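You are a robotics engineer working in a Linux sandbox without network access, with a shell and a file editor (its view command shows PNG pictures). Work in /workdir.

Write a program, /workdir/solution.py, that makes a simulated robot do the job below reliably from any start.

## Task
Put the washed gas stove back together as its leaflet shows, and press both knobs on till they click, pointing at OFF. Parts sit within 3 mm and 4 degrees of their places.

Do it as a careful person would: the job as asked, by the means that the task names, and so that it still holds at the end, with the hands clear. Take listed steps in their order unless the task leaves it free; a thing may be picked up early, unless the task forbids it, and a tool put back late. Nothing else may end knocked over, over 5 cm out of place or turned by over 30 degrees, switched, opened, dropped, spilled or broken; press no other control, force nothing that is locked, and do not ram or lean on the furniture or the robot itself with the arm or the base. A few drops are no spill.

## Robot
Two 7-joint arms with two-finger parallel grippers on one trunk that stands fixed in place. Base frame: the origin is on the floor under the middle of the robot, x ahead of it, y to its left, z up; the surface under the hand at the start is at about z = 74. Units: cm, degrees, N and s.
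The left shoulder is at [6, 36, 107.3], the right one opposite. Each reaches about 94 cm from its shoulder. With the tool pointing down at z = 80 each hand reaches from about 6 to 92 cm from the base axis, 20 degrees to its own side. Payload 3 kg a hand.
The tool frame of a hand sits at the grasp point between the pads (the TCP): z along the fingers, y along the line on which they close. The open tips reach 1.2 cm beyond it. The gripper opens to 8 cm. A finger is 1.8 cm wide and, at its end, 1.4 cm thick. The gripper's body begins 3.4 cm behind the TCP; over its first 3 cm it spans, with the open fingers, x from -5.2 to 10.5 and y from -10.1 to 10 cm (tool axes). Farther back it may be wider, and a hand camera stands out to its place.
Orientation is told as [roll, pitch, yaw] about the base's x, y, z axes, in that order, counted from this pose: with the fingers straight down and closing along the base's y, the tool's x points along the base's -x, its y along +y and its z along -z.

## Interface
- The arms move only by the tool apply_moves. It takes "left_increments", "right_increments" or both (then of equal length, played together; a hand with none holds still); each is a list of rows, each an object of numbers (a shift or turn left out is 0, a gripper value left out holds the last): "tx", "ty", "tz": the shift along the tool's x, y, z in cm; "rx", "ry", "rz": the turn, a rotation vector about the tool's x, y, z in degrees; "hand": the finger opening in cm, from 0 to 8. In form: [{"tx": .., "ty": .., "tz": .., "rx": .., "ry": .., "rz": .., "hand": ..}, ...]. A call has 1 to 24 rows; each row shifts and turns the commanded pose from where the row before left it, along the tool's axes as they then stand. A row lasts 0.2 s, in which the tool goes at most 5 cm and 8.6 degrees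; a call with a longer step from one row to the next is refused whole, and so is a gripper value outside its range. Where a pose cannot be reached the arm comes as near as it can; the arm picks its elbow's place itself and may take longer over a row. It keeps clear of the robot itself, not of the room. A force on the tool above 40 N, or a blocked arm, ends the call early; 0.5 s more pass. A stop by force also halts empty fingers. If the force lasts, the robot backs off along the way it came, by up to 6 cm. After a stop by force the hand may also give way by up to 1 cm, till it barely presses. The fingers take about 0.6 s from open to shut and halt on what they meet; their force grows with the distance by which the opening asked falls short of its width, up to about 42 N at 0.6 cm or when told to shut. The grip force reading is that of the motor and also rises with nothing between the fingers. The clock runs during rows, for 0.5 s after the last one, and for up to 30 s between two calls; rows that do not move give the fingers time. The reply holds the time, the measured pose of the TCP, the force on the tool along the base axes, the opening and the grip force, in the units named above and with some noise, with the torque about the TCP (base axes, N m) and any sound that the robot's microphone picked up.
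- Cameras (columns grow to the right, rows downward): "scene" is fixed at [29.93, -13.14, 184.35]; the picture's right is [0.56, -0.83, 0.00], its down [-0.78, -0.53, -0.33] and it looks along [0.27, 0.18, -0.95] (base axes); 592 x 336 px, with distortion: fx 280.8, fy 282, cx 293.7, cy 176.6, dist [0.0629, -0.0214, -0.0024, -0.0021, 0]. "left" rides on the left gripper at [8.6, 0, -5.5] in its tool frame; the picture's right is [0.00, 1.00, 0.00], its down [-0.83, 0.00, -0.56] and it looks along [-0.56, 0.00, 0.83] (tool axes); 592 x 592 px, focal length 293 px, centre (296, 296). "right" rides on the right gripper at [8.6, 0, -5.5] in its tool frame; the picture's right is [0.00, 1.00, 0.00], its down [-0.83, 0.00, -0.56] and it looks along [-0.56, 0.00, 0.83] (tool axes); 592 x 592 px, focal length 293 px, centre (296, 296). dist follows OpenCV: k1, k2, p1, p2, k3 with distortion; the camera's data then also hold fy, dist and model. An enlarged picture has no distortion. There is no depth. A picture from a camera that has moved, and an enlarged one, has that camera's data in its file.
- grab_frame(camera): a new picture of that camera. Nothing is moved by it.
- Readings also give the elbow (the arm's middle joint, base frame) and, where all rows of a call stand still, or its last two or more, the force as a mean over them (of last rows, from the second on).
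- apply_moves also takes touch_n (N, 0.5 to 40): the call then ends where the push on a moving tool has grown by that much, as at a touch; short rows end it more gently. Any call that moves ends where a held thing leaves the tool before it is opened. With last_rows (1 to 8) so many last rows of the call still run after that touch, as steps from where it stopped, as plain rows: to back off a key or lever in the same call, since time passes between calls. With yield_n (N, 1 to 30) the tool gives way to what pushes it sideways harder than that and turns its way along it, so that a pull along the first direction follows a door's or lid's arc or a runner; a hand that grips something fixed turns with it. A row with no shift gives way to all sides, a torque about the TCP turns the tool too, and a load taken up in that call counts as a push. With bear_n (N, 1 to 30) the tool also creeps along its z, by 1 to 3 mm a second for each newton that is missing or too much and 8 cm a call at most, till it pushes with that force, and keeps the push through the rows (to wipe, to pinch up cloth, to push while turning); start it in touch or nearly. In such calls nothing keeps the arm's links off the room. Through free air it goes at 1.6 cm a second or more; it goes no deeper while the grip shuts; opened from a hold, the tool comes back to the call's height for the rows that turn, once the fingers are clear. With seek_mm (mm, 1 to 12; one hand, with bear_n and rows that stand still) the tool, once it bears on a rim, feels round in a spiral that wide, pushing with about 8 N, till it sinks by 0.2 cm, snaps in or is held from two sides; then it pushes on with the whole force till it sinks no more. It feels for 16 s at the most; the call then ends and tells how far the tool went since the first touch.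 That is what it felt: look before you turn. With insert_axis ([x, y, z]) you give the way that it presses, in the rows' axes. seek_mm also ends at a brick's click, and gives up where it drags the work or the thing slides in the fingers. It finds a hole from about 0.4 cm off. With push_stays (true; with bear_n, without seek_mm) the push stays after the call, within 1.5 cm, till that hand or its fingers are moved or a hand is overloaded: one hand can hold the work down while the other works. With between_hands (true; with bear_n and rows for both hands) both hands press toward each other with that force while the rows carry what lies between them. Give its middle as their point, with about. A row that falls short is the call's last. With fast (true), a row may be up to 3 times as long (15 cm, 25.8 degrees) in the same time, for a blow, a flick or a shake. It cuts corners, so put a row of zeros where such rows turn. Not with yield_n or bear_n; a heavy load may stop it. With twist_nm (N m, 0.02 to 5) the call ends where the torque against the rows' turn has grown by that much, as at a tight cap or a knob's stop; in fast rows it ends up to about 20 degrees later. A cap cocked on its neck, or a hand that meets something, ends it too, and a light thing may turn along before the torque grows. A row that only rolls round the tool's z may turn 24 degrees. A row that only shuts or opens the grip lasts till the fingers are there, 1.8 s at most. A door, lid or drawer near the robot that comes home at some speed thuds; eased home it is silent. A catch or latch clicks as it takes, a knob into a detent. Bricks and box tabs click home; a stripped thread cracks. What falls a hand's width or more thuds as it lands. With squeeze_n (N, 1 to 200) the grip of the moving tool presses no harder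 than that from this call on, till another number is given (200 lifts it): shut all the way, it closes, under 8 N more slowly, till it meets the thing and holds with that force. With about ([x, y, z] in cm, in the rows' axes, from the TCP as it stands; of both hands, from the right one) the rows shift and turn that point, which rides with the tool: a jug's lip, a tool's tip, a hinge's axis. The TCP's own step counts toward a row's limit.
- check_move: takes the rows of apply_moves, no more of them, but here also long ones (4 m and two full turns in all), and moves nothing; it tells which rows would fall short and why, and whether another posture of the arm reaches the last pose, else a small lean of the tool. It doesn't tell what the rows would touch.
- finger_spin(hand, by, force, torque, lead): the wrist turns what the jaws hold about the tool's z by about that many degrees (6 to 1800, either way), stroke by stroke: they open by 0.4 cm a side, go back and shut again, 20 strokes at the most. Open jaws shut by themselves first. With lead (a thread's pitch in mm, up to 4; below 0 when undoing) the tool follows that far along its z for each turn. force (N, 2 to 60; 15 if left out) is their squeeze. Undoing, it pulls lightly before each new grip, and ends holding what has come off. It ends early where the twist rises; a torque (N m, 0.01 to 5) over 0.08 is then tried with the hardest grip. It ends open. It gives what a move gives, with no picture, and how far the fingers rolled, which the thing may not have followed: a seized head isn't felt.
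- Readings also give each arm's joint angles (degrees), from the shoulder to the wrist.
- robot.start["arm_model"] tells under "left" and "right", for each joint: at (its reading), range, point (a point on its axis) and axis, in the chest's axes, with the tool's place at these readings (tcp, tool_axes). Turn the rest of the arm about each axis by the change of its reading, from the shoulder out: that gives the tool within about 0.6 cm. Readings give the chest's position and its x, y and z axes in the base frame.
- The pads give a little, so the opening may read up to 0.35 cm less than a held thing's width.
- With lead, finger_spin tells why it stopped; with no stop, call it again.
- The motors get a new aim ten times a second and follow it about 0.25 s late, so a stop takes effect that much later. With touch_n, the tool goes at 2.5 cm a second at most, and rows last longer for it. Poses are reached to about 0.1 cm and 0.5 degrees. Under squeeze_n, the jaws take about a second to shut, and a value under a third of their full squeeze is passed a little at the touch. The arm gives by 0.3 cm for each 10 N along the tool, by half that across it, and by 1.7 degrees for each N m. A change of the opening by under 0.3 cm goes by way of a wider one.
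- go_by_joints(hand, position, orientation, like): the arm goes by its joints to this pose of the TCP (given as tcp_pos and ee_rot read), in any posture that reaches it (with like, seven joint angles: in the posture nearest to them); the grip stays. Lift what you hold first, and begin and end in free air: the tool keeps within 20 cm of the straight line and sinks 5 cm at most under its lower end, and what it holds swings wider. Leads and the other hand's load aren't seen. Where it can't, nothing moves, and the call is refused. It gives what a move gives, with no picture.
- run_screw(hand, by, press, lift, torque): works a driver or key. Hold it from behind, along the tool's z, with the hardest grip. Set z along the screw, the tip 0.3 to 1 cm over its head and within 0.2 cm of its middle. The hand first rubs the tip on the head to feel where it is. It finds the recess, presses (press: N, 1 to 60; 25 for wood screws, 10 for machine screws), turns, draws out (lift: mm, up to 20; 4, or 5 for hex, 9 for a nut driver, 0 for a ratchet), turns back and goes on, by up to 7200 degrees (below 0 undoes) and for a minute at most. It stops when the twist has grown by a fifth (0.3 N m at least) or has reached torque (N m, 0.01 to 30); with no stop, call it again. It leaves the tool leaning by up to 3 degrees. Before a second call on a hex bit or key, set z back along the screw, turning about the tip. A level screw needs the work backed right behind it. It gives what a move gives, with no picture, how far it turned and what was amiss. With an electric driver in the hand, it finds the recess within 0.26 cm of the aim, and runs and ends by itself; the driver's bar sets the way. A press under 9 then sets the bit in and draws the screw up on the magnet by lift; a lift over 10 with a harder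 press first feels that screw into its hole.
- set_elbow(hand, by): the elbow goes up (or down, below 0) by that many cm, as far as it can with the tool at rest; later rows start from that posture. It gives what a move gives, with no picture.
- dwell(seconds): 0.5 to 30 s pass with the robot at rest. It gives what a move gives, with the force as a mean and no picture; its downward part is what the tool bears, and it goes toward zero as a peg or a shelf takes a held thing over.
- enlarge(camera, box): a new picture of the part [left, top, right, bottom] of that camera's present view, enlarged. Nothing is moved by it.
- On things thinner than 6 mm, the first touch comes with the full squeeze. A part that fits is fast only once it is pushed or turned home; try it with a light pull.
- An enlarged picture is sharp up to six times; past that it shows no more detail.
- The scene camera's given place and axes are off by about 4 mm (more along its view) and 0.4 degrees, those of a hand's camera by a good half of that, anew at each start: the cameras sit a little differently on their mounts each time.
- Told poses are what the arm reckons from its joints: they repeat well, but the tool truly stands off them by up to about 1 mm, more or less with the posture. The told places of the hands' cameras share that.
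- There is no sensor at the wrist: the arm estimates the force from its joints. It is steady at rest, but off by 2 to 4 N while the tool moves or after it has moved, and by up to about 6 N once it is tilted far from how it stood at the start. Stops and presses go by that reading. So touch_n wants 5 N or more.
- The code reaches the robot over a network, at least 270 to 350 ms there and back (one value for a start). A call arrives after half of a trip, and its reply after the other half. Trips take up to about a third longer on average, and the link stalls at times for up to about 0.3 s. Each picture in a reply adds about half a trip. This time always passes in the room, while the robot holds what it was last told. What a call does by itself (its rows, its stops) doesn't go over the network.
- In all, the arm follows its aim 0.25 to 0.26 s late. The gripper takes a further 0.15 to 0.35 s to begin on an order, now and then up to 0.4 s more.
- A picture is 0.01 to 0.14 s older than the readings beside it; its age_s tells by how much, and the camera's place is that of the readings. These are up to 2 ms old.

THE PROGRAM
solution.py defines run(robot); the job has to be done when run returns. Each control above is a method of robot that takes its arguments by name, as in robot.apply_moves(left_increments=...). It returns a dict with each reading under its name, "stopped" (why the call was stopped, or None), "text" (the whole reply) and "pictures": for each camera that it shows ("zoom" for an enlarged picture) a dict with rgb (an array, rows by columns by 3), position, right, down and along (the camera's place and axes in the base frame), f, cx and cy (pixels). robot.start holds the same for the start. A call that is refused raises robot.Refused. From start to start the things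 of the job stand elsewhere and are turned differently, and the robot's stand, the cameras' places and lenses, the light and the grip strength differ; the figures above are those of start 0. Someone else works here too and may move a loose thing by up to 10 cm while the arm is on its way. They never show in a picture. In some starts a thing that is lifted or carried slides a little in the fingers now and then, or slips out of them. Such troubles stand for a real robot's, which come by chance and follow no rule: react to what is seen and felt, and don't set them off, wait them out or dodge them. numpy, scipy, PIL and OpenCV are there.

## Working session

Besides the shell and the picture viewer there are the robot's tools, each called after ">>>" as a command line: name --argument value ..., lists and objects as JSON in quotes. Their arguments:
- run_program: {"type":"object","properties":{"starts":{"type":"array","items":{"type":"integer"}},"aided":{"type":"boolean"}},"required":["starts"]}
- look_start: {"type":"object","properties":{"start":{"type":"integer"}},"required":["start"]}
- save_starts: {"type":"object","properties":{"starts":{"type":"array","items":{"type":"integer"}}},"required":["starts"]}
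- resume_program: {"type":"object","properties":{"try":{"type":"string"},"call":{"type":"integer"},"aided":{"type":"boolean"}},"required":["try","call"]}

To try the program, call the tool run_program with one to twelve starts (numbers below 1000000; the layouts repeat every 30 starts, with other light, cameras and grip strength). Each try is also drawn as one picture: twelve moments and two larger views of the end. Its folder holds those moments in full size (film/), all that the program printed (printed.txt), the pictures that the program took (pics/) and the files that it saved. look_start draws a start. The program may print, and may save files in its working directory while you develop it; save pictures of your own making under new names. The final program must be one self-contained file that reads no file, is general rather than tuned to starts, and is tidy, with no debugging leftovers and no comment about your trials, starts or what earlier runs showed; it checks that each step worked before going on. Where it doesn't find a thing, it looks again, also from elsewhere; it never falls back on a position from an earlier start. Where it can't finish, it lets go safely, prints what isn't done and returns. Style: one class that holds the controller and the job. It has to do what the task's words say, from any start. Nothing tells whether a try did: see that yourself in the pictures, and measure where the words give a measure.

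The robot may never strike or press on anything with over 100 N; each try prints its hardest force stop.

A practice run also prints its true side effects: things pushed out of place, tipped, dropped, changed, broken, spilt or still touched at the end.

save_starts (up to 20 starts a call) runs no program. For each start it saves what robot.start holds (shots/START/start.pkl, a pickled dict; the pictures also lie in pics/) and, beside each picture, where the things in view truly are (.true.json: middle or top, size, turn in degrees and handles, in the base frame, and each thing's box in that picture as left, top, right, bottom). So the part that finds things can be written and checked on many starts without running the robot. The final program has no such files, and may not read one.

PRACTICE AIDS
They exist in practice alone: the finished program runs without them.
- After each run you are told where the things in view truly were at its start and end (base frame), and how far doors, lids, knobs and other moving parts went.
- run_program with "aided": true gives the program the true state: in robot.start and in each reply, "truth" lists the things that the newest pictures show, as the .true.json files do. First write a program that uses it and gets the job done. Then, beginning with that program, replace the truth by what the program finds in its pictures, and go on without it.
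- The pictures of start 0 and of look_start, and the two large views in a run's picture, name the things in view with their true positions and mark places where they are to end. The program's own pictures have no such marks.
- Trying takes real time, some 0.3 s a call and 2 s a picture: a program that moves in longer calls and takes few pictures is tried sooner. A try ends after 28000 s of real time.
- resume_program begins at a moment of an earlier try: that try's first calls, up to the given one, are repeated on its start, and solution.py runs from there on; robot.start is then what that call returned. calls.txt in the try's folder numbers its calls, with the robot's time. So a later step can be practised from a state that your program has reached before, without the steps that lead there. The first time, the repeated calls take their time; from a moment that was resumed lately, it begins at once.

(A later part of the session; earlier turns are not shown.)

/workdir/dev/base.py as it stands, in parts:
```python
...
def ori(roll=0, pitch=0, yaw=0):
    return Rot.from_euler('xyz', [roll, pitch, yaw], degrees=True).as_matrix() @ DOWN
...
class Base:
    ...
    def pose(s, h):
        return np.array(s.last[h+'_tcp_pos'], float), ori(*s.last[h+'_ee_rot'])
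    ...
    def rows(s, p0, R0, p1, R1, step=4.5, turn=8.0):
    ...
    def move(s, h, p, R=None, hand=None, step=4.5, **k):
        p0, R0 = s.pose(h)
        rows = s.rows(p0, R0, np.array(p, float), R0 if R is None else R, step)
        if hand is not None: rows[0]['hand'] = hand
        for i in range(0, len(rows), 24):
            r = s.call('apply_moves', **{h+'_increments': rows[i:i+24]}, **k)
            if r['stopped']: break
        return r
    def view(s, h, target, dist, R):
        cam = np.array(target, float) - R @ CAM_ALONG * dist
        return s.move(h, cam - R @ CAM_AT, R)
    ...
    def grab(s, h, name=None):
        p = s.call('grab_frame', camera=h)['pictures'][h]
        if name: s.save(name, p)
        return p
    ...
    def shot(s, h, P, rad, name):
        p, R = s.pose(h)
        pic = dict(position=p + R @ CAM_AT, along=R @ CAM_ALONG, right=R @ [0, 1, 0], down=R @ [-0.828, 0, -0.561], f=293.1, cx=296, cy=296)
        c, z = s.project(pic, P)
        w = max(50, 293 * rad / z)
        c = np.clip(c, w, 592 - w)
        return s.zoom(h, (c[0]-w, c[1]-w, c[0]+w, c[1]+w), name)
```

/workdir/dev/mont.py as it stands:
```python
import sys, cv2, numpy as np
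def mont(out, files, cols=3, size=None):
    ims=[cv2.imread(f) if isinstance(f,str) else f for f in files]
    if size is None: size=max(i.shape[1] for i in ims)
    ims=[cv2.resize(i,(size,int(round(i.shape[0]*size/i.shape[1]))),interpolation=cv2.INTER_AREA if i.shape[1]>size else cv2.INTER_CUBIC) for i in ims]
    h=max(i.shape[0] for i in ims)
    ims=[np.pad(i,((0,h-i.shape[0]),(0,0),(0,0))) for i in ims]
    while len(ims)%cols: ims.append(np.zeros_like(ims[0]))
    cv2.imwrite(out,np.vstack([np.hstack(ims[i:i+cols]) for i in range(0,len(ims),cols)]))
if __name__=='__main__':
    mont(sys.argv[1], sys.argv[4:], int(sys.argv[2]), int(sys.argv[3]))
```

View /workdir/pics/a.png

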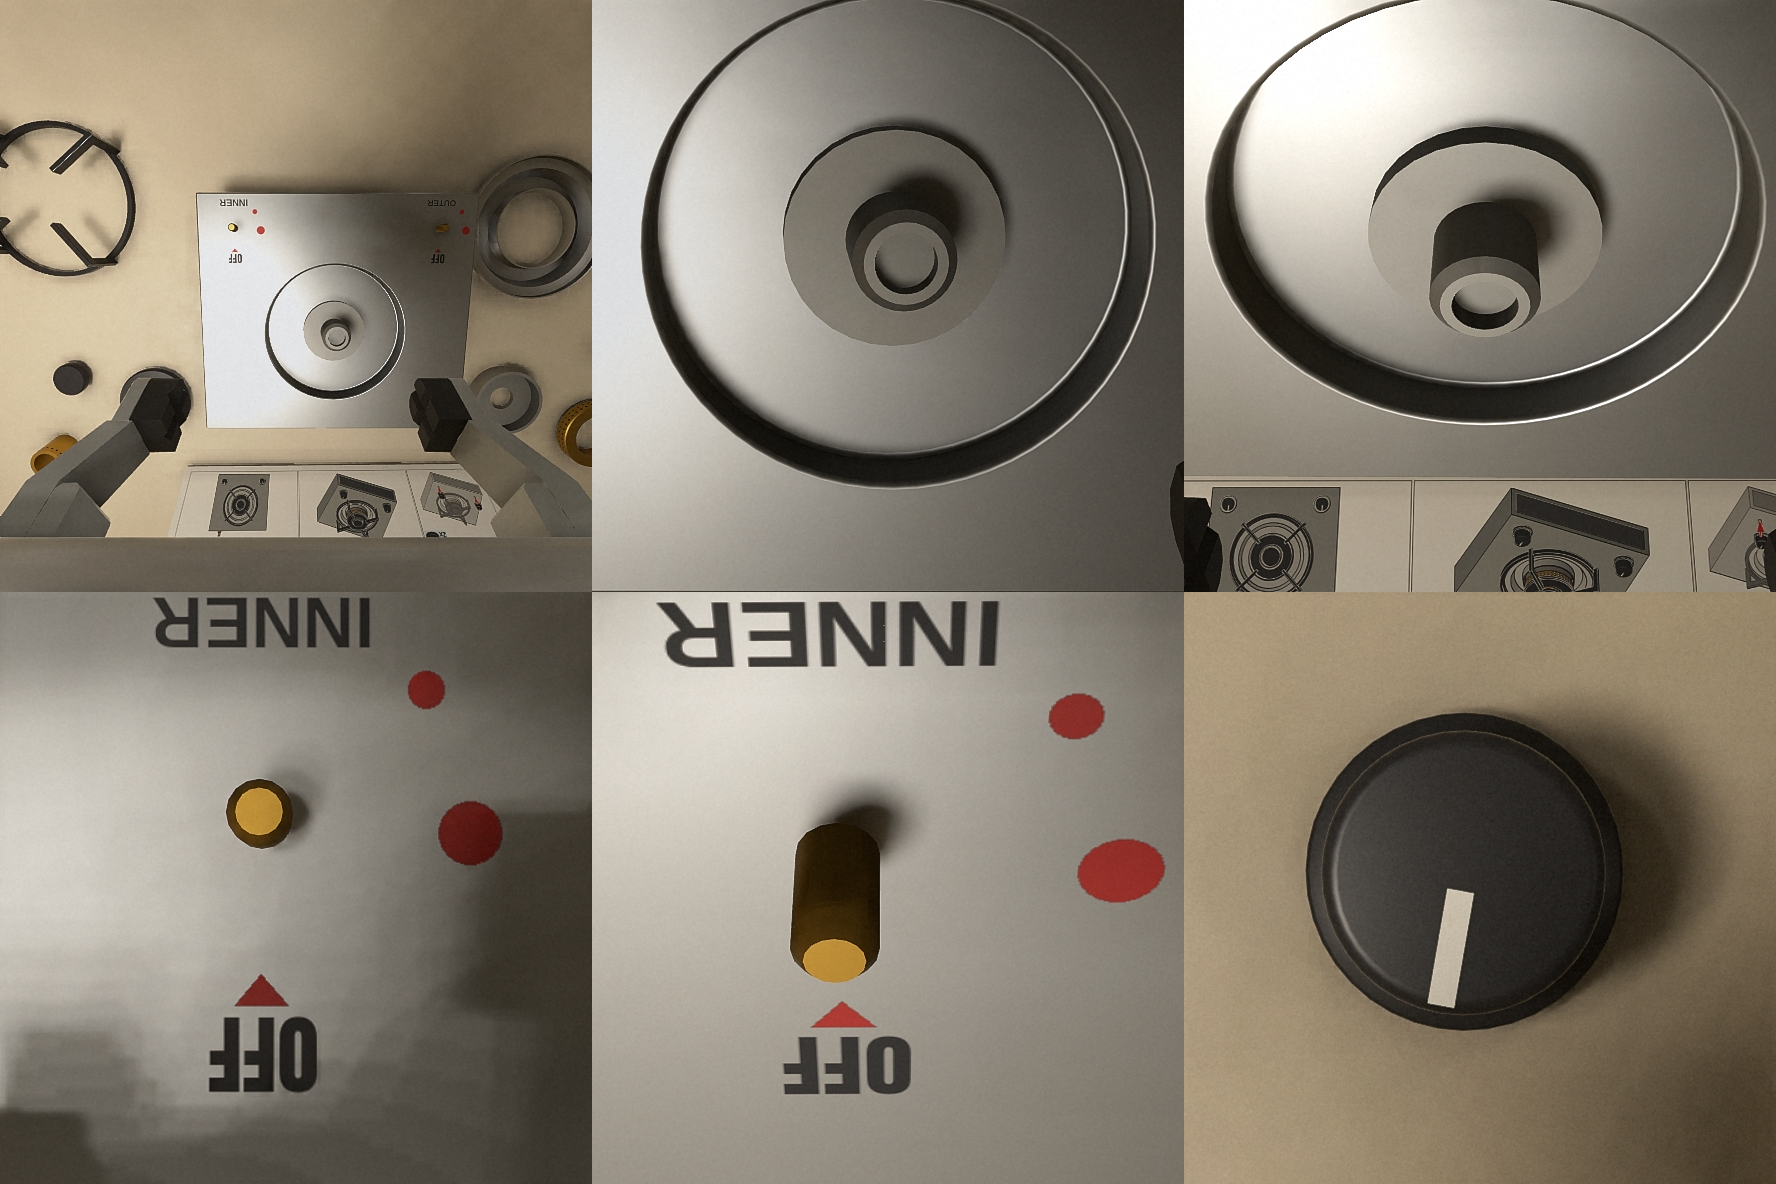

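View /workdir/pics/b.png

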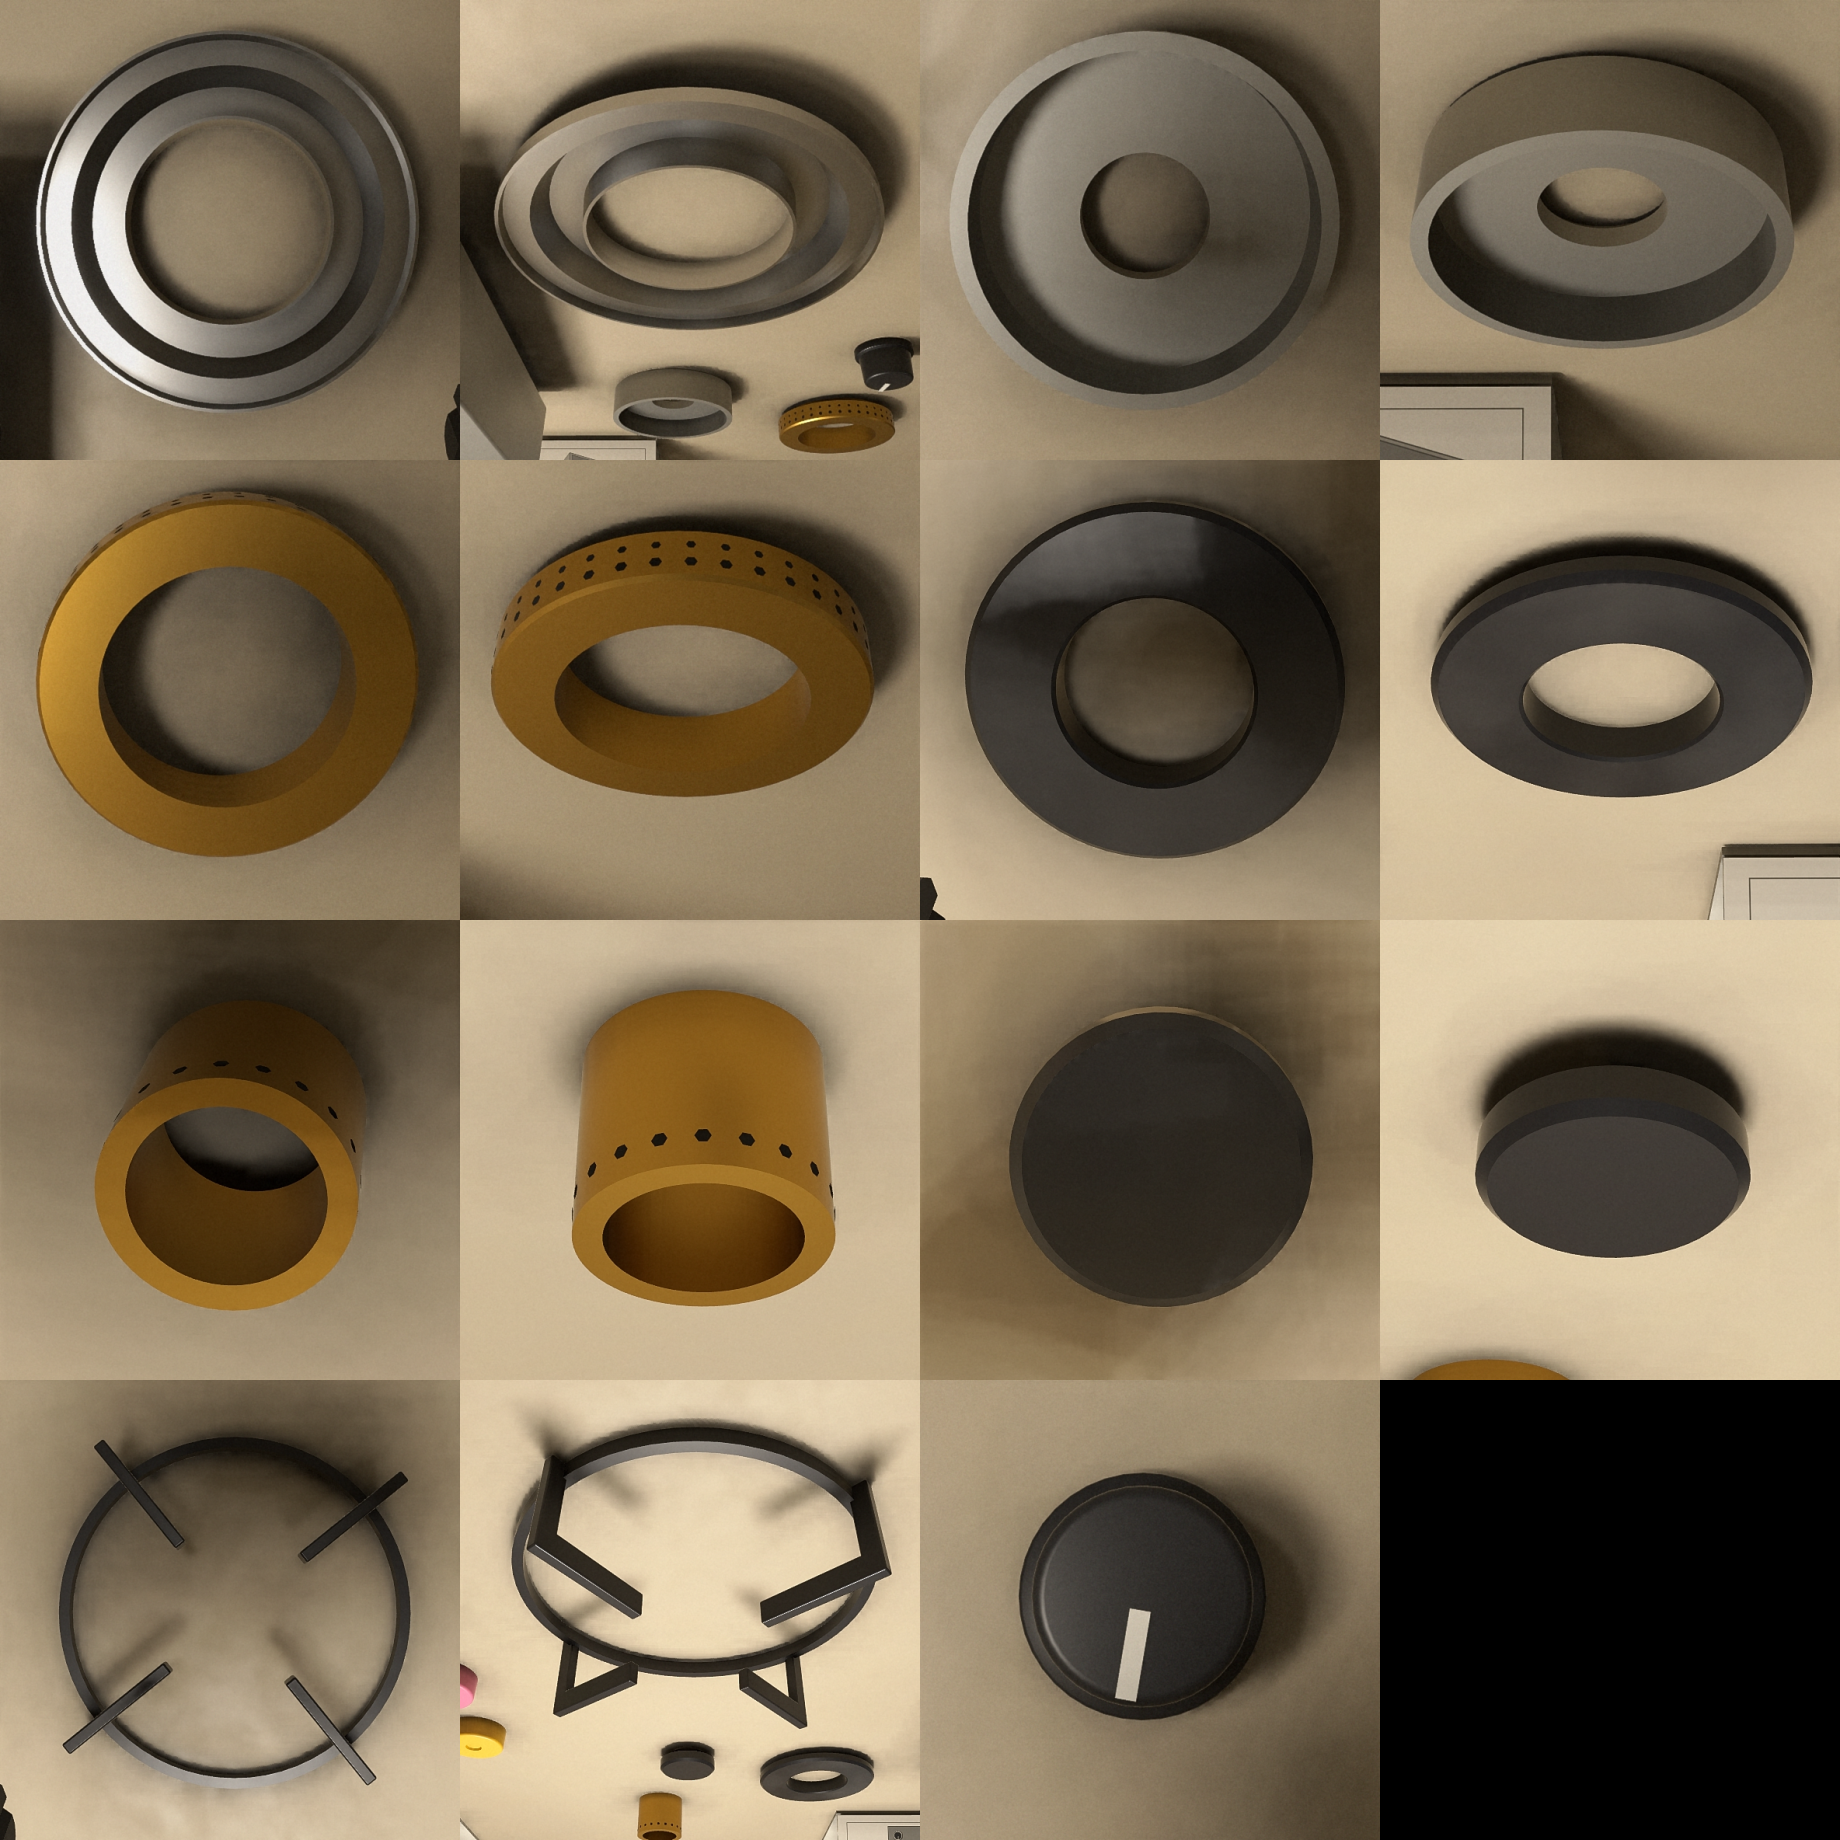

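```bash
cd /workdir && cat > dev/meas.py <<'EOF'
import numpy as np, cv2, pickle, sys
from scipy.ndimage import map_coordinates, maximum_filter
from scipy.optimize import minimize
def load(n):
    p=pickle.load(open(n+'.pkl','rb')); p['rgb']=cv2.imread(n+'.png')[...,::-1].copy()
    im=cv2.GaussianBlur(np.log(p['rgb'].astype(np.float32)+12),(0,0),1.2)
    p['gx']=cv2.Sobel(im,cv2.CV_32F,1,0)/8; p['gy']=cv2.Sobel(im,cv2.CV_32F,0,1)/8
    return p
def proj(p,P,off=0):
    d=P-p['position']-off; z=d@p['along']
    return np.stack([p['cx']+p['f']*(d@p['right'])/z, p['cy']+p['f']*(d@p['down'])/z],-1)
A=np.linspace(0,2*np.pi,180,endpoint=False); U=np.stack([np.cos(A),np.sin(A),0*A],1)
def score(p,c,r,z,off=0,cap=0.03):
    uv=proj(p,np.array([c[0],c[1],z])+r*U,off)
    t=np.roll(uv,-1,0)-np.roll(uv,1,0); t/=np.linalg.norm(t,axis=1)[:,None]
    m=uv.astype(np.float32)[None]
    gx=cv2.remap(p['gx'],m,None,cv2.INTER_LINEAR)[0]; gy=cv2.remap(p['gy'],m,None,cv2.INTER_LINEAR)[0]
    g=np.sqrt(((gx*t[:,1:]-gy*t[:,:1])**2).mean(1))
    return (g/(g+cap)).mean()
def align(p,c,circ):
    best=None
    for dx in np.arange(-.5,.51,.04):
        for dy in np.arange(-.5,.51,.04):
            for dz in np.arange(-.4,.41,.2):
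                s=sum(score(p,c,r,z,np.array([dx,dy,dz])) for r,z in circ)
                if best is None or s>best[0]: best=(s,dx,dy,dz)
    o=minimize(lambda o:-sum(score(p,c,r,z,o) for r,z in circ),best[1:],method='Nelder-Mead',options=dict(initial_simplex=np.array(best[1:])+np.vstack([np.zeros(3),np.eye(3)*.03])))
    return o.x,-o.fun
def profile(ps,offs,c,rs,zs,n=14):
    S=np.array([[[score(p,c,r,z,o) for r in rs] for z in zs] for p,o in zip(ps,offs)])
    M=S.mean(0); pk=(maximum_filter(M,size=(7,5))==M)
    L=sorted([(M[i,j],rs[j],zs[i],S[:,i,j]) for i,j in zip(*np.nonzero(pk))],key=lambda t:-t[0])[:n]
    for m,r,z,s in L: print('   r %.2f z %.2f score %.2f'%(r,z,m),np.round(s,2))
    return M
def draw(p,c,circ,off=0):
    im=p['rgb'][...,::-1].copy()
    for r,z in circ:
        for u,v in proj(p,np.array([c[0],c[1],z])+r*U[::2],off): cv2.circle(im,(int(round(u*8)),int(round(v*8))),6,(0,255,0),-1,cv2.LINE_AA,3)
    return im
if __name__=='__main__':
    R='runs/003_start0/'
    for n,c,circ in [('drip_ring',(53.7,36.3),[(8.6,76.0)]),('burner_base',(76.2,35.0),[(4.4,76.2)]),('brass_flame_ring',(81.3,48.1),[(4.6,75.65)]),('burner_ring_cover',(76.9,-12.5),[(4.8,74.9)]),('brass_crown',(84.2,-26.1),[(2.05,77.4)]),('crown_cover',(73.4,-23.4),[(2.2,75.3)]),('stove_knob',(68.9,49.1),[(1.8,74.3)])]:
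        ps=[load(R+n+s) for s in ('_top','_obl')]
        al=[align(p,c,circ) for p in ps]
        print(n,[(np.round(a[0],2),round(a[1],2)) for a in al],[np.round(p['along'],2) for p in ps])
        r=circ[0][0]
        profile(ps,[a[0] for a in al],c,np.arange(r*.25,r+.25,.025),np.arange(73.8,circ[0][1]+(.5 if n!='stove_knob' else 2.4),.05),10)
EOF
python3 dev/meas.py
```

```text
drip_ring [(array([0.32, 0.24, 0.51]), np.float64(0.75)), (array([0.13, 0.15, 0.51]), np.float64(0.75))] [array([-0., -0., -1.]), array([ 0.82,  0.  , -0.58])]
   r 8.60 z 76.00 score 0.75 [0.75 0.75]
   r 8.57 z 75.25 score 0.72 [0.71 0.74]
   r 8.75 z 75.50 score 0.66 [0.74 0.58]
   r 4.70 z 75.65 score 0.66 [0.55 0.77]
   r 8.82 z 75.20 score 0.61 [0.73 0.5 ]
   r 8.32 z 76.10 score 0.60 [0.7 0.5]
   r 7.20 z 75.45 score 0.59 [0.59 0.59]
   r 8.40 z 75.45 score 0.59 [0.63 0.54]
   r 4.92 z 74.10 score 0.58 [0.56 0.61]
   r 8.17 z 76.20 score 0.57 [0.66 0.47]
burner_base [(array([0.26, 0.23, 0.38]), np.float64(0.61)), (array([0.05, 0.22, 0.48]), np.float64(0.71))] [array([ 0.24,  0.  , -0.97]), array([ 0.81, -0.  , -0.59])]
   r 1.57 z 74.80 score 0.76 [0.83 0.68]
   r 4.00 z 76.20 score 0.74 [0.79 0.68]
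   r 4.40 z 76.20 score 0.66 [0.61 0.71]
   r 1.55 z 74.25 score 0.54 [0.63 0.45]
   r 4.00 z 74.80 score 0.50 [0.57 0.42]
   r 1.22 z 74.50 score 0.48 [0.4  0.56]
   r 4.42 z 74.20 score 0.41 [0.31 0.52]
   r 1.37 z 74.95 score 0.41 [0.43 0.38]
   r 4.60 z 74.40 score 0.39 [0.29 0.48]
   r 1.20 z 75.10 score 0.38 [0.39 0.36]
brass_flame_ring [(array([0.23, 0.24, 0.36]), np.float64(0.8)), (array([0.08, 0.22, 0.44]), np.float64(0.75))] [array([ 0.34, -0.  , -0.94]), array([ 0.81,  0.  , -0.58])]
   r 4.60 z 75.65 score 0.77 [0.8  0.75]
   r 4.50 z 75.75 score 0.72 [0.74 0.7 ]
   r 3.10 z 75.75 score 0.72 [0.75 0.68]
   r 3.10 z 73.95 score 0.50 [0.52 0.48]
   r 4.60 z 74.45 score 0.43 [0.38 0.49]
   r 2.77 z 74.20 score 0.38 [0.38 0.38]
   r 4.65 z 74.80 score 0.38 [0.41 0.35]
   r 4.55 z 74.10 score 0.38 [0.36 0.39]
   r 2.85 z 74.55 score 0.37 [0.51 0.24]
   r 1.97 z 74.75 score 0.37 [0.26 0.48]
burner_ring_cover [(array([-0.05, -0.26,  0.1 ]), np.float64(0.87)), (array([-0.02, -0.25,  0.01]), np.float64(0.77))] [array([ 0.3 ,  0.  , -0.95]), array([ 0.81, -0.01, -0.59])]
   r 4.80 z 74.90 score 0.82 [0.87 0.77]
   r 2.60 z 75.10 score 0.77 [0.8  0.74]
   r 2.50 z 74.95 score 0.74 [0.74 0.73]
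   r 4.60 z 75.10 score 0.71 [0.64 0.79]
   r 2.35 z 74.10 score 0.55 [0.64 0.47]
   r 4.90 z 74.60 score 0.53 [0.58 0.48]
   r 2.50 z 74.00 score 0.51 [0.56 0.45]
   r 4.67 z 73.80 score 0.39 [0.32 0.46]
   r 4.80 z 74.00 score 0.38 [0.33 0.44]
   r 2.12 z 74.65 score 0.38 [0.38 0.37]
brass_crown [(array([-0.15, -0.21,  0.1 ]), np.float64(0.79)), (array([-0.14, -0.22,  0.06]), np.float64(0.79))] [array([ 0.4 , -0.  , -0.92]), array([ 0.81,  0.01, -0.59])]
   r 1.59 z 77.40 score 0.87 [0.85 0.88]
   r 2.04 z 77.40 score 0.76 [0.76 0.77]
   r 2.04 z 74.00 score 0.44 [0.39 0.49]
   r 2.09 z 77.05 score 0.37 [0.33 0.41]
   r 2.01 z 76.70 score 0.37 [0.4  0.33]
   r 1.31 z 77.85 score 0.36 [0.37 0.36]
   r 0.74 z 75.80 score 0.34 [0.36 0.33]
   r 0.66 z 75.45 score 0.33 [0.4  0.27]
   r 1.24 z 74.85 score 0.33 [0.51 0.16]
   r 0.94 z 77.80 score 0.33 [0.29 0.38]
crown_cover [(array([-0.15, -0.2 ,  0.08]), np.float64(0.83)), (array([-0.09, -0.14, -0.02]), np.float64(0.66))] [array([ 0.24,  0.  , -0.97]), array([ 0.81,  0.  , -0.58])]
   r 2.20 z 75.30 score 0.74 [0.83 0.66]
   r 2.00 z 75.50 score 0.64 [0.52 0.76]
   r 2.20 z 74.70 score 0.45 [0.41 0.49]
   r 2.13 z 74.00 score 0.38 [0.3  0.46]
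   r 2.35 z 74.85 score 0.34 [0.34 0.34]
   r 1.63 z 74.20 score 0.19 [0.14 0.25]
   r 1.53 z 74.10 score 0.19 [0.14 0.25]
   r 1.65 z 75.20 score 0.19 [0.14 0.23]
   r 1.40 z 74.00 score 0.19 [0.13 0.24]
   r 1.20 z 73.85 score 0.19 [0.14 0.24]
stove_knob [(array([ 0.22,  0.19, -0.01]), np.float64(0.63)), (array([0.18, 0.26, 0.17]), np.float64(0.63))] [array([ 0.01,  0.  , -1.  ]), array([ 0.02,  0.01, -1.  ])]
   r 1.80 z 74.30 score 0.63 [0.63 0.63]
   r 1.83 z 74.00 score 0.63 [0.63 0.63]
   r 1.78 z 74.60 score 0.63 [0.63 0.62]
   r 1.68 z 75.55 score 0.62 [0.61 0.63]
   r 1.65 z 75.85 score 0.62 [0.61 0.62]
   r 1.85 z 73.80 score 0.62 [0.62 0.61]
   r 1.75 z 74.90 score 0.62 [0.63 0.6 ]
   r 1.63 z 76.10 score 0.62 [0.61 0.62]
   r 1.70 z 75.25 score 0.61 [0.6  0.62]
   r 1.60 z 76.40 score 0.61 [0.61 0.6 ]
```

```bash
cd /workdir && cat runs/003_start0/printed.txt; cat > dev/m2.py <<'EOF'
import sys; sys.path.insert(0,'dev')
from meas import *
from mont import mont
R='runs/003_start0/'
def ray(p,u,v): 
    d=p['along']+p['right']*(u-p['cx'])/p['f']+p['down']*(v-p['cy'])/p['f']; return d/np.linalg.norm(d)
def tri(obs,off):
    A=np.zeros((3,3));b=np.zeros(3)
    for p,u,v in obs:
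        d=ray(p,u,v);M=np.eye(3)-np.outer(d,d);A+=M;b+=M@(p['position']+off)
    return np.linalg.solve(A,b)
off=np.array([-.08,-.22,.05])
a,b=load(R+'spindle_top'),load(R+'spindle_obl')
print('bigdot',tri([(a,470,833-592),(b,1121-592,870-592)],off))
print('smalldot',tri([(a,426,690-592),(b,1076-592,716-592)],off))
print('tri tip',tri([(a,261,974-592),(b,842-592,1001-592)],off))
print('spindle top',tri([(a,259,811-592),(b,834.5-592,961-592)],off))
a,b=load(R+'stove_top_z'),load(R+'stove_obl_z')
c=tri([(a,905-592,262),(b,1485-1184,301)],off);print('post top',c)
al=[align(p,c,[(0.8,83.2)]) for p in (a,b)]
print(al)
profile([a,b],[off,off],c,np.arange(.5,7.6,.025),np.arange(78,83.6,.05),16)
t=load(R+'stove_top')
for u,v in [(197,193),(478,193),(207,428),(261,230),(466,230),(235,250),(438,250)]:
    d=ray(t,u,v);o=t['position']+off;print(o+d*(80-o[2])/d[2])
EOF
python3 dev/m2.py
```

```text
bigdot [54.26932883  3.09199847 81.53166822]
smalldot [52.41587837  2.51435919 81.53622872]
tri tip [56.10441797  0.38352631 81.54500937]
spindle top [54.06936888  0.38971537 82.90396314]
post top [65.35235078 10.9928222  82.91551426]
[(array([-0.0030126 , -0.14255072, -0.40203354]), np.float64(0.59453918975943)), (array([ 0.12273568, -0.23654204,  0.41839461]), np.float64(0.7056439857640655))]
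   r 1.20 z 83.10 score 0.82 [0.86 0.78]
   r 7.55 z 81.40 score 0.78 [0.76 0.81]
   r 1.50 z 82.80 score 0.78 [0.79 0.76]
   r 7.38 z 79.80 score 0.73 [0.81 0.65]
   r 0.90 z 83.10 score 0.70 [0.66 0.73]
   r 3.40 z 80.50 score 0.69 [0.73 0.65]
   r 0.83 z 82.65 score 0.63 [0.56 0.69]
   r 1.53 z 80.55 score 0.60 [0.64 0.56]
   r 1.08 z 82.30 score 0.60 [0.6 0.6]
   r 0.93 z 82.80 score 0.53 [0.57 0.49]
   r 0.50 z 83.55 score 0.52 [0.43 0.62]
   r 3.48 z 79.90 score 0.51 [0.53 0.49]
   r 0.60 z 83.45 score 0.50 [0.47 0.53]
   r 0.75 z 83.55 score 0.49 [0.57 0.41]
   r 1.35 z 82.60 score 0.49 [0.38 0.6 ]
   r 1.55 z 81.90 score 0.48 [0.48 0.47]
[50.37316636 -3.80032913 80.        ]
[50.27188911 26.0633947  80.        ]
[77.38648695 -3.84991413 80.        ]
[54.19541586  2.9390521  80.        ]
[54.12413142 25.12345095 80.        ]
[5.63409219e+01 7.05066557e-02 8.00000000e+01]
[56.27185313 22.24818316 80.        ]
```

```bash
cd /workdir && cat > dev/e3.py <<'EOF'
def run(robot):
    b = Base(robot)
    C = np.array([65.5, 11, 81.5])
    def chk(h, p, R):
        p0, R0 = b.pose(h)
        r = robot.check_move(**{h+'_increments': b.rows(p0, R0, np.array(p, float), R, 20, 30)})
        print('CHECK', p, {k: v for k, v in r.items() if k not in ('truth',)})
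    chk('left', (93.8, 43.4, 75.6), ori(0, 0, 0))
    chk('left', (93.8, 43.4, 75.6), ori(0, -35, 0))
    chk('left', (70, 43.4, 75.6), ori(0, 0, 170))
    chk('left', (70, 43.4, 75.6), ori(0, 0, -170))
    for h, park in (('right', (45, -30, 105)), ('left', (45, 40, 105))):
        if h == 'right': b.move('left', (45, 45, 108))
        k = 0
        for pitch, yaw, d in ((0, 0, 32), (0, 0, 20), (0, 60, 20), (0, 100, 22), (0, -60, 20), (0, -100, 22), (20, 0, 22), (-15, 0, 24)):
            tgt = C + [-4, 0, 0] if d > 30 else C
            b.view(h, tgt, d, ori(0, pitch, yaw))
            print(h, pitch, yaw, b.last[h+'_ee_rot'], b.last[h+'_joint angles'], b.last["%s joints allow a turn about the tool's z of" % h])
            if yaw == 100: pass
            b.grab(h, f'cal_{h}_{k}')
            b.shot(h, C, 8, f'calz_{h}_{k}')
            k += 1
            if yaw == 100: b.view(h, tgt, d, ori(0, 0, 0))
        b.move(h, park, ori())
    # gripper shape
    b.move('left', (55, 15, 100), ori())
    b.move('right', (55, -30, 100), ori(0, 0, 90))
    b.view('right', (55, 15, 106), 40, ori(0, -50, 90))
    print(b.last['text'])
    b.grab('right', 'grip_side')
    b.shot('right', (53, 15, 102), 9, 'grip_side_z')
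    b.move('left', (55, 15, 100), ori(0, 0, -90), hand=3)
    b.grab('right', 'grip_front')
    b.shot('right', (55, 15, 101), 5, 'grip_front_z')
    print(b.last['text'])
EOF
cat dev/base.py dev/e3.py > solution.py
```

```text
(no output)
```

>>> run_program --starts '[0]' --aided true

```text
start 0: the program ran to its end; ended at 85 s after 65 calls; force stops 0; side effects: none; picture: runs/004_start0/film.png
truly, at the start (base frame, cm): drip ring middle [53.7, 36.3, 75.0], turned -89.0 degrees; burner base middle [76.2, 35.0, 75.1], turned 101.0 degrees; brass flame ring middle [81.3, 48.1, 74.9], turned 97.0 degrees; burner ring cover middle [76.9, -12.5, 74.5], turned 112.0 degrees; brass crown middle [84.2, -26.1, 75.7], turned 73.0 degrees; crown cover middle [73.4, -23.4, 74.7], turned 47.0 degrees; pan support middle [50.3, -22.9, 76.6], turned 84.0 degrees; stove knob middle [37.2, 46.8, 75.1], turned -45.0 degrees; stove knob middle [68.9, 49.1, 75.1], turned -99.0 degrees; gas stove middle [64.6, 11.0, 78.6], turned -90.0 degrees
truly, at the end (base frame, cm): drip ring middle [53.7, 36.3, 75.0], turned -89.0 degrees; burner base middle [76.2, 35.0, 75.1], turned 101.0 degrees; brass flame ring middle [81.3, 48.1, 74.9], turned 97.0 degrees; burner ring cover middle [76.9, -12.5, 74.5], turned 112.0 degrees; brass crown middle [84.2, -26.1, 75.7], turned 73.0 degrees; crown cover middle [73.4, -23.4, 74.7], turned 47.0 degrees; pan support middle [50.3, -22.9, 76.6], turned 84.0 degrees; stove knob middle [37.2, 46.8, 75.1], turned -45.0 degrees; stove knob middle [68.9, 49.1, 75.1], turned -99.0 degrees; gas stove middle [64.6, 11.0, 78.6], turned -90.0 degrees; stove leaflet middle [96.2, 12.3, 87.3], turned -89.0 degrees
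8.5, -1.7, 66.6, 1.5, 64.8, 99.4] [20.0, -330.0]
right 0 -100 [0.0, -0.3, -97.8] [68.8, 81.1, -85.9, 47.8, 80.4, 93.1, 118.9] [0.0, -330.0]
right 20 0 [-3.4, 14.0, -30.7] [48.2, 78.4, -70.2, 22.8, 77.5, 103.5, 58.5] [60.0, -270.0]
right -15 0 [0.0, -15.0, -0.3] [103.6, 73.5, -83.0, 96.7, 71.6, 66.6, 10.0] [110.0, -260.0]
left 0 0 [0.0, 0.0, 0.0] [11.6, -1.3, 16.7, 127.1, 0.5, 54.1, 28.0] [230.0, -90.0]
left 0 0 [0.0, 0.0, 0.0] [11.3, 23.1, 13.4, 110.5, -7.1, 47.3, 28.4] [260.0, -100.0]
left 0 60 [0.1, 0.2, 60.4] [21.6, 25.5, 3.9, 105.4, -1.9, 49.2, 86.7] [320.0, -40.0]
left 0 100 [-0.3, -0.1, 99.7] [40.8, 29.3, -17.6, 98.5, 10.3, 53.5, 118.8] [360.0, 0.0]
left 0 -60 [-0.2, 0.1, -59.8] [16.1, 23.0, 5.5, 109.7, -2.9, 47.6, -36.7] [200.0, -190.0]
left 0 -100 [-0.1, 0.2, -100.1] [9.2, 24.0, 11.4, 105.8, -6.2, 50.9, -76.6] [160.0, -230.0]
left 20 0 [-0.1, 20.1, 0.1] [22.8, 37.4, -3.2, 80.2, 8.9, 81.6, 17.3] [240.0, -110.0]
left -15 0 [-0.1, -15.2, 0.2] [34.9, 9.4, -8.4, 132.2, -12.6, 25.3, 37.7] [250.0, -130.0]
t: 79.9
left_tcp_pos: [54.94, 15.02, 99.85]
left_ee_rot: [0.1, -0.1, -0.2]
left_ft_force: [1.3, 1.8, -0.3]
left_ft_torque: [-0.11, -0.03, -0.09]
left_width: 8.0
left_finger_force: 0.0
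left_joint angles: [31.9, 2.3, -8.7, 127.1, 0.3, 50.6, 22.8]
left_elbow: [14.7, 32.1, 138.52]
right_tcp_pos: [55.0, -15.1, 113.07]
right_ee_rot: [-0.3, -49.8, 89.6]
right_ft_force: [-0.4, 0.7, -2.9]
right_ft_torque: [0.26, -0.18, 0.07]
right_width: 8.0
right_finger_force: 0.0
right_joint angles: [123.5, 18.3, -120.3, 126.2, 68.7, 77.5, -113.4]
right_elbow: [8.59, -27.1, 138.6]
right joints allow a turn about the tool's z of: [230.0, -90.0]
chest position: [0.02, -0.01, 107.31]
chest axes: [[1.0, 0.0, -0.0002], [0.0, 1.0, 0.0001], [0.0002, -0.0001, 1.0]]
t: 84.2
left_tcp_pos: [55.01, 15.04, 99.96]
left_ee_rot: [-0.1, 0.1, -90.1]
left_ft_force: [-1.1, 1.2, 0.1]
left_ft_torque: [0.01, -0.21, -0.1]
left_width: 2.98
left_finger_force: 0.0
left_joint angles: [28.8, 2.4, -5.7, 126.8, 0.3, 50.9, -67.1]
left_elbow: [14.7, 32.1, 138.52]
right_tcp_pos: [54.92, -15.03, 113.09]
right_ee_rot: [-0.2, -49.9, 89.7]
right_ft_force: [-1.3, 1.2, -1.8]
right_ft_torque: [0.16, -0.12, 0.05]
right_width: 8.0
right_finger_force: 0.1
right_joint angles: [123.5, 18.4, -120.4, 126.3, 68.8, 77.6, -113.4]
right_elbow: [8.6, -26.99, 138.61]
left joints allow a turn about the tool's z of: [140.0, -180.0]
chest position: [-0.0, -0.01, 107.31]
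chest axes: [[1.0, 0.0, 0.0], [0.0, 1.0, 0.0], [0.0, 0.0, 1.0]]
```

```bash
cd /workdir; R=$(ls -d runs/* | tail -1); cat $R/printed.txt | cut -c1-900; python3 dev/mont.py pics/a.png 2 592 $R/grip_{side,side_z,front,front_z}.png
```

```text
CHECK (93.8, 43.4, 75.6) {'stopped': None, 'text': 'left hand would fall short: row 4 (row 4: the arm is stretched; short by 9.5 cm and 0.0 degrees; no clear posture reaches the last pose from here)', 'left hand would fall short': 'row 4 (row 4: the arm is stretched; short by 9.5 cm and 0.0 degrees; no clear posture reaches the last pose from here)', 'pictures': {}}
CHECK (93.8, 43.4, 75.6) {'stopped': None, 'text': 'every row is in reach', 'every row is in reach': '', 'pictures': {}}
CHECK (70, 43.4, 75.6) {'stopped': None, 'text': 'left hand would fall short: row 6 (row 6: joint 7 at its end (1 is at the shoulder); short by 1.4 cm and 5.0 degrees; another posture of the arm reaches the last pose)', 'left hand would fall short': 'row 6 (row 6: joint 7 at its end (1 is at the shoulder); short by 1.4 cm and 5.0 degrees; another posture of the arm reaches the last pose)', 'pictures': {}}
CHECK (70, 43.4, 75.6) {'stopped': None, 'text': 'every row is in reach', 'every row is in reach': '', 'pictures': {}}
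right 0 0 [-0.1, 0.1, 0.0] [35.4, 22.0, 11.7, 95.9, -4.9, 62.8, 48.5] [70.0, -280.0]
right 0 0 [0.0, 0.1, 0.1] [33.2, 43.2, 8.8, 76.3, -6.8, 61.1, 42.9] [90.0, -270.0]
right 0 60 [-0.2, -0.1, 60.0] [24.1, 43.2, 18.5, 78.3, -14.6, 60.7, -15.0] [150.0, -210.0]
right 0 100 [0.2, -0.1, 100.1] [18.4, 45.4, 24.9, 73.8, -19.1, 65.0, -55.2] [190.0, -160.0]
right 0 -60 [0.1, 0.1, -59.9] [41.3, 48.5, -1.7, 66.6, 1.5, 64.8, 99.4] [20.0, -330.0]
right 0 -100 [0.0, -0.3, -97.8] [68.8, 81.1, -85.9, 47.8, 80.4, 93.1, 118.9] [0.0, -330.0]
right 20 0 [-3.4, 14.0, -30.7] [48.2, 78.4, -70.2, 22.8, 77.5, 103.5, 58.5] [60.0, -270.0]
right -15 0 [0.0, -15.0, -0.3] [103.6, 73.5, -83.0, 96.7, 71.6, 66.6, 10.0] [110.0, -260.0]
left 0 0 [0.0, 0.0, 0.0] [11.6, -1.3, 16.7, 127.1, 0.5, 54.1, 28.0] [230.0, -90.0]
left 0 0 [0.0, 0.0, 0.0] [11.3, 23.1, 13.4, 110.5, -7.1, 47.3, 28.4] [260.0, -100.0]
left 0 60 [0.1, 0.2, 60.4] [21.6, 25.5, 3.9, 105.4, -1.9, 49.2, 86.7] [320.0, -40.0]
left 0 100 [-0.3, -0.1, 99.7] [40.8, 29.3, -17.6, 98.5, 10.3, 53.5, 118.8] [360.0, 0.0]
left 0 -60 [-0.2, 0.1, -59.8] [16.1, 23.0, 5.5, 109.7, -2.9, 47.6, -36.7] [200.0, -190.0]
left 0 -100 [-0.1, 0.2, -100.1] [9.2, 24.0, 11.4, 105.8, -6.2, 50.9, -76.6] [160.0, -230.0]
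left 20 0 [-0.1, 20.1, 0.1] [22.8, 37.4, -3.2, 80.2, 8.9, 81.6, 17.3] [240.0, -110.0]
left -15 0 [-0.1, -15.2, 0.2] [34.9, 9.4, -8.4, 132.2, -12.6, 25.3, 37.7] [250.0, -130.0]
t: 79.9
left_tcp_pos: [54.94, 15.02, 99.85]
left_ee_rot: [0.1, -0.1, -0.2]
left_ft_force: [1.3, 1.8, -0.3]
left_ft_torque: [-0.11, -0.03, -0.09]
left_width: 8.0
left_finger_force: 0.0
left_joint angles: [31.9, 2.3, -8.7, 127.1, 0.3, 50.6, 22.8]
left_elbow: [14.7, 32.1, 138.52]
right_tcp_pos: [55.0, -15.1, 113.07]
right_ee_rot: [-0.3, -49.8, 89.6]
right_ft_force: [-0.4, 0.7, -2.9]
right_ft_torque: [0.26, -0.18, 0.07]
right_width: 8.0
right_finger_force: 0.0
right_joint angles: [123.5, 18.3, -120.3, 126.2, 68.7, 77.5, -113.4]
right_elbow: [8.59, -27.1, 138.6]
right joints allow a turn about the tool's z of: [230.0, -90.0]
chest position: [0.02, -0.01, 107.31]
chest axes: [[1.0, 0.0, -0.0002], [0.0, 1.0, 0.0001], [0.0002, -0.0001, 1.0]]
t: 84.2
left_tcp_pos: [55.01, 15.04, 99.96]
left_ee_rot: [-0.1, 0.1, -90.1]
left_ft_force: [-1.1, 1.2, 0.1]
left_ft_torque: [0.01, -0.21, -0.1]
left_width: 2.98
left_finger_force: 0.0
left_joint angles: [28.8, 2.4, -5.7, 126.8, 0.3, 50.9, -67.1]
left_elbow: [14.7, 32.1, 138.52]
right_tcp_pos: [54.92, -15.03, 113.09]
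right_ee_rot: [-0.2, -49.9, 89.7]
right_ft_force: [-1.3, 1.2, -1.8]
right_ft_torque: [0.16, -0.12, 0.05]
right_width: 8.0
right_finger_force: 0.1
right_joint angles: [123.5, 18.4, -120.4, 126.3, 68.8, 77.6, -113.4]
right_elbow: [8.6, -26.99, 138.61]
left joints allow a turn about the tool's z of: [140.0, -180.0]
chest position: [-0.0, -0.01, 107.31]
chest axes: [[1.0, 0.0, 0.0], [0.0, 1.0, 0.0], [0.0, 0.0, 1.0]]
```

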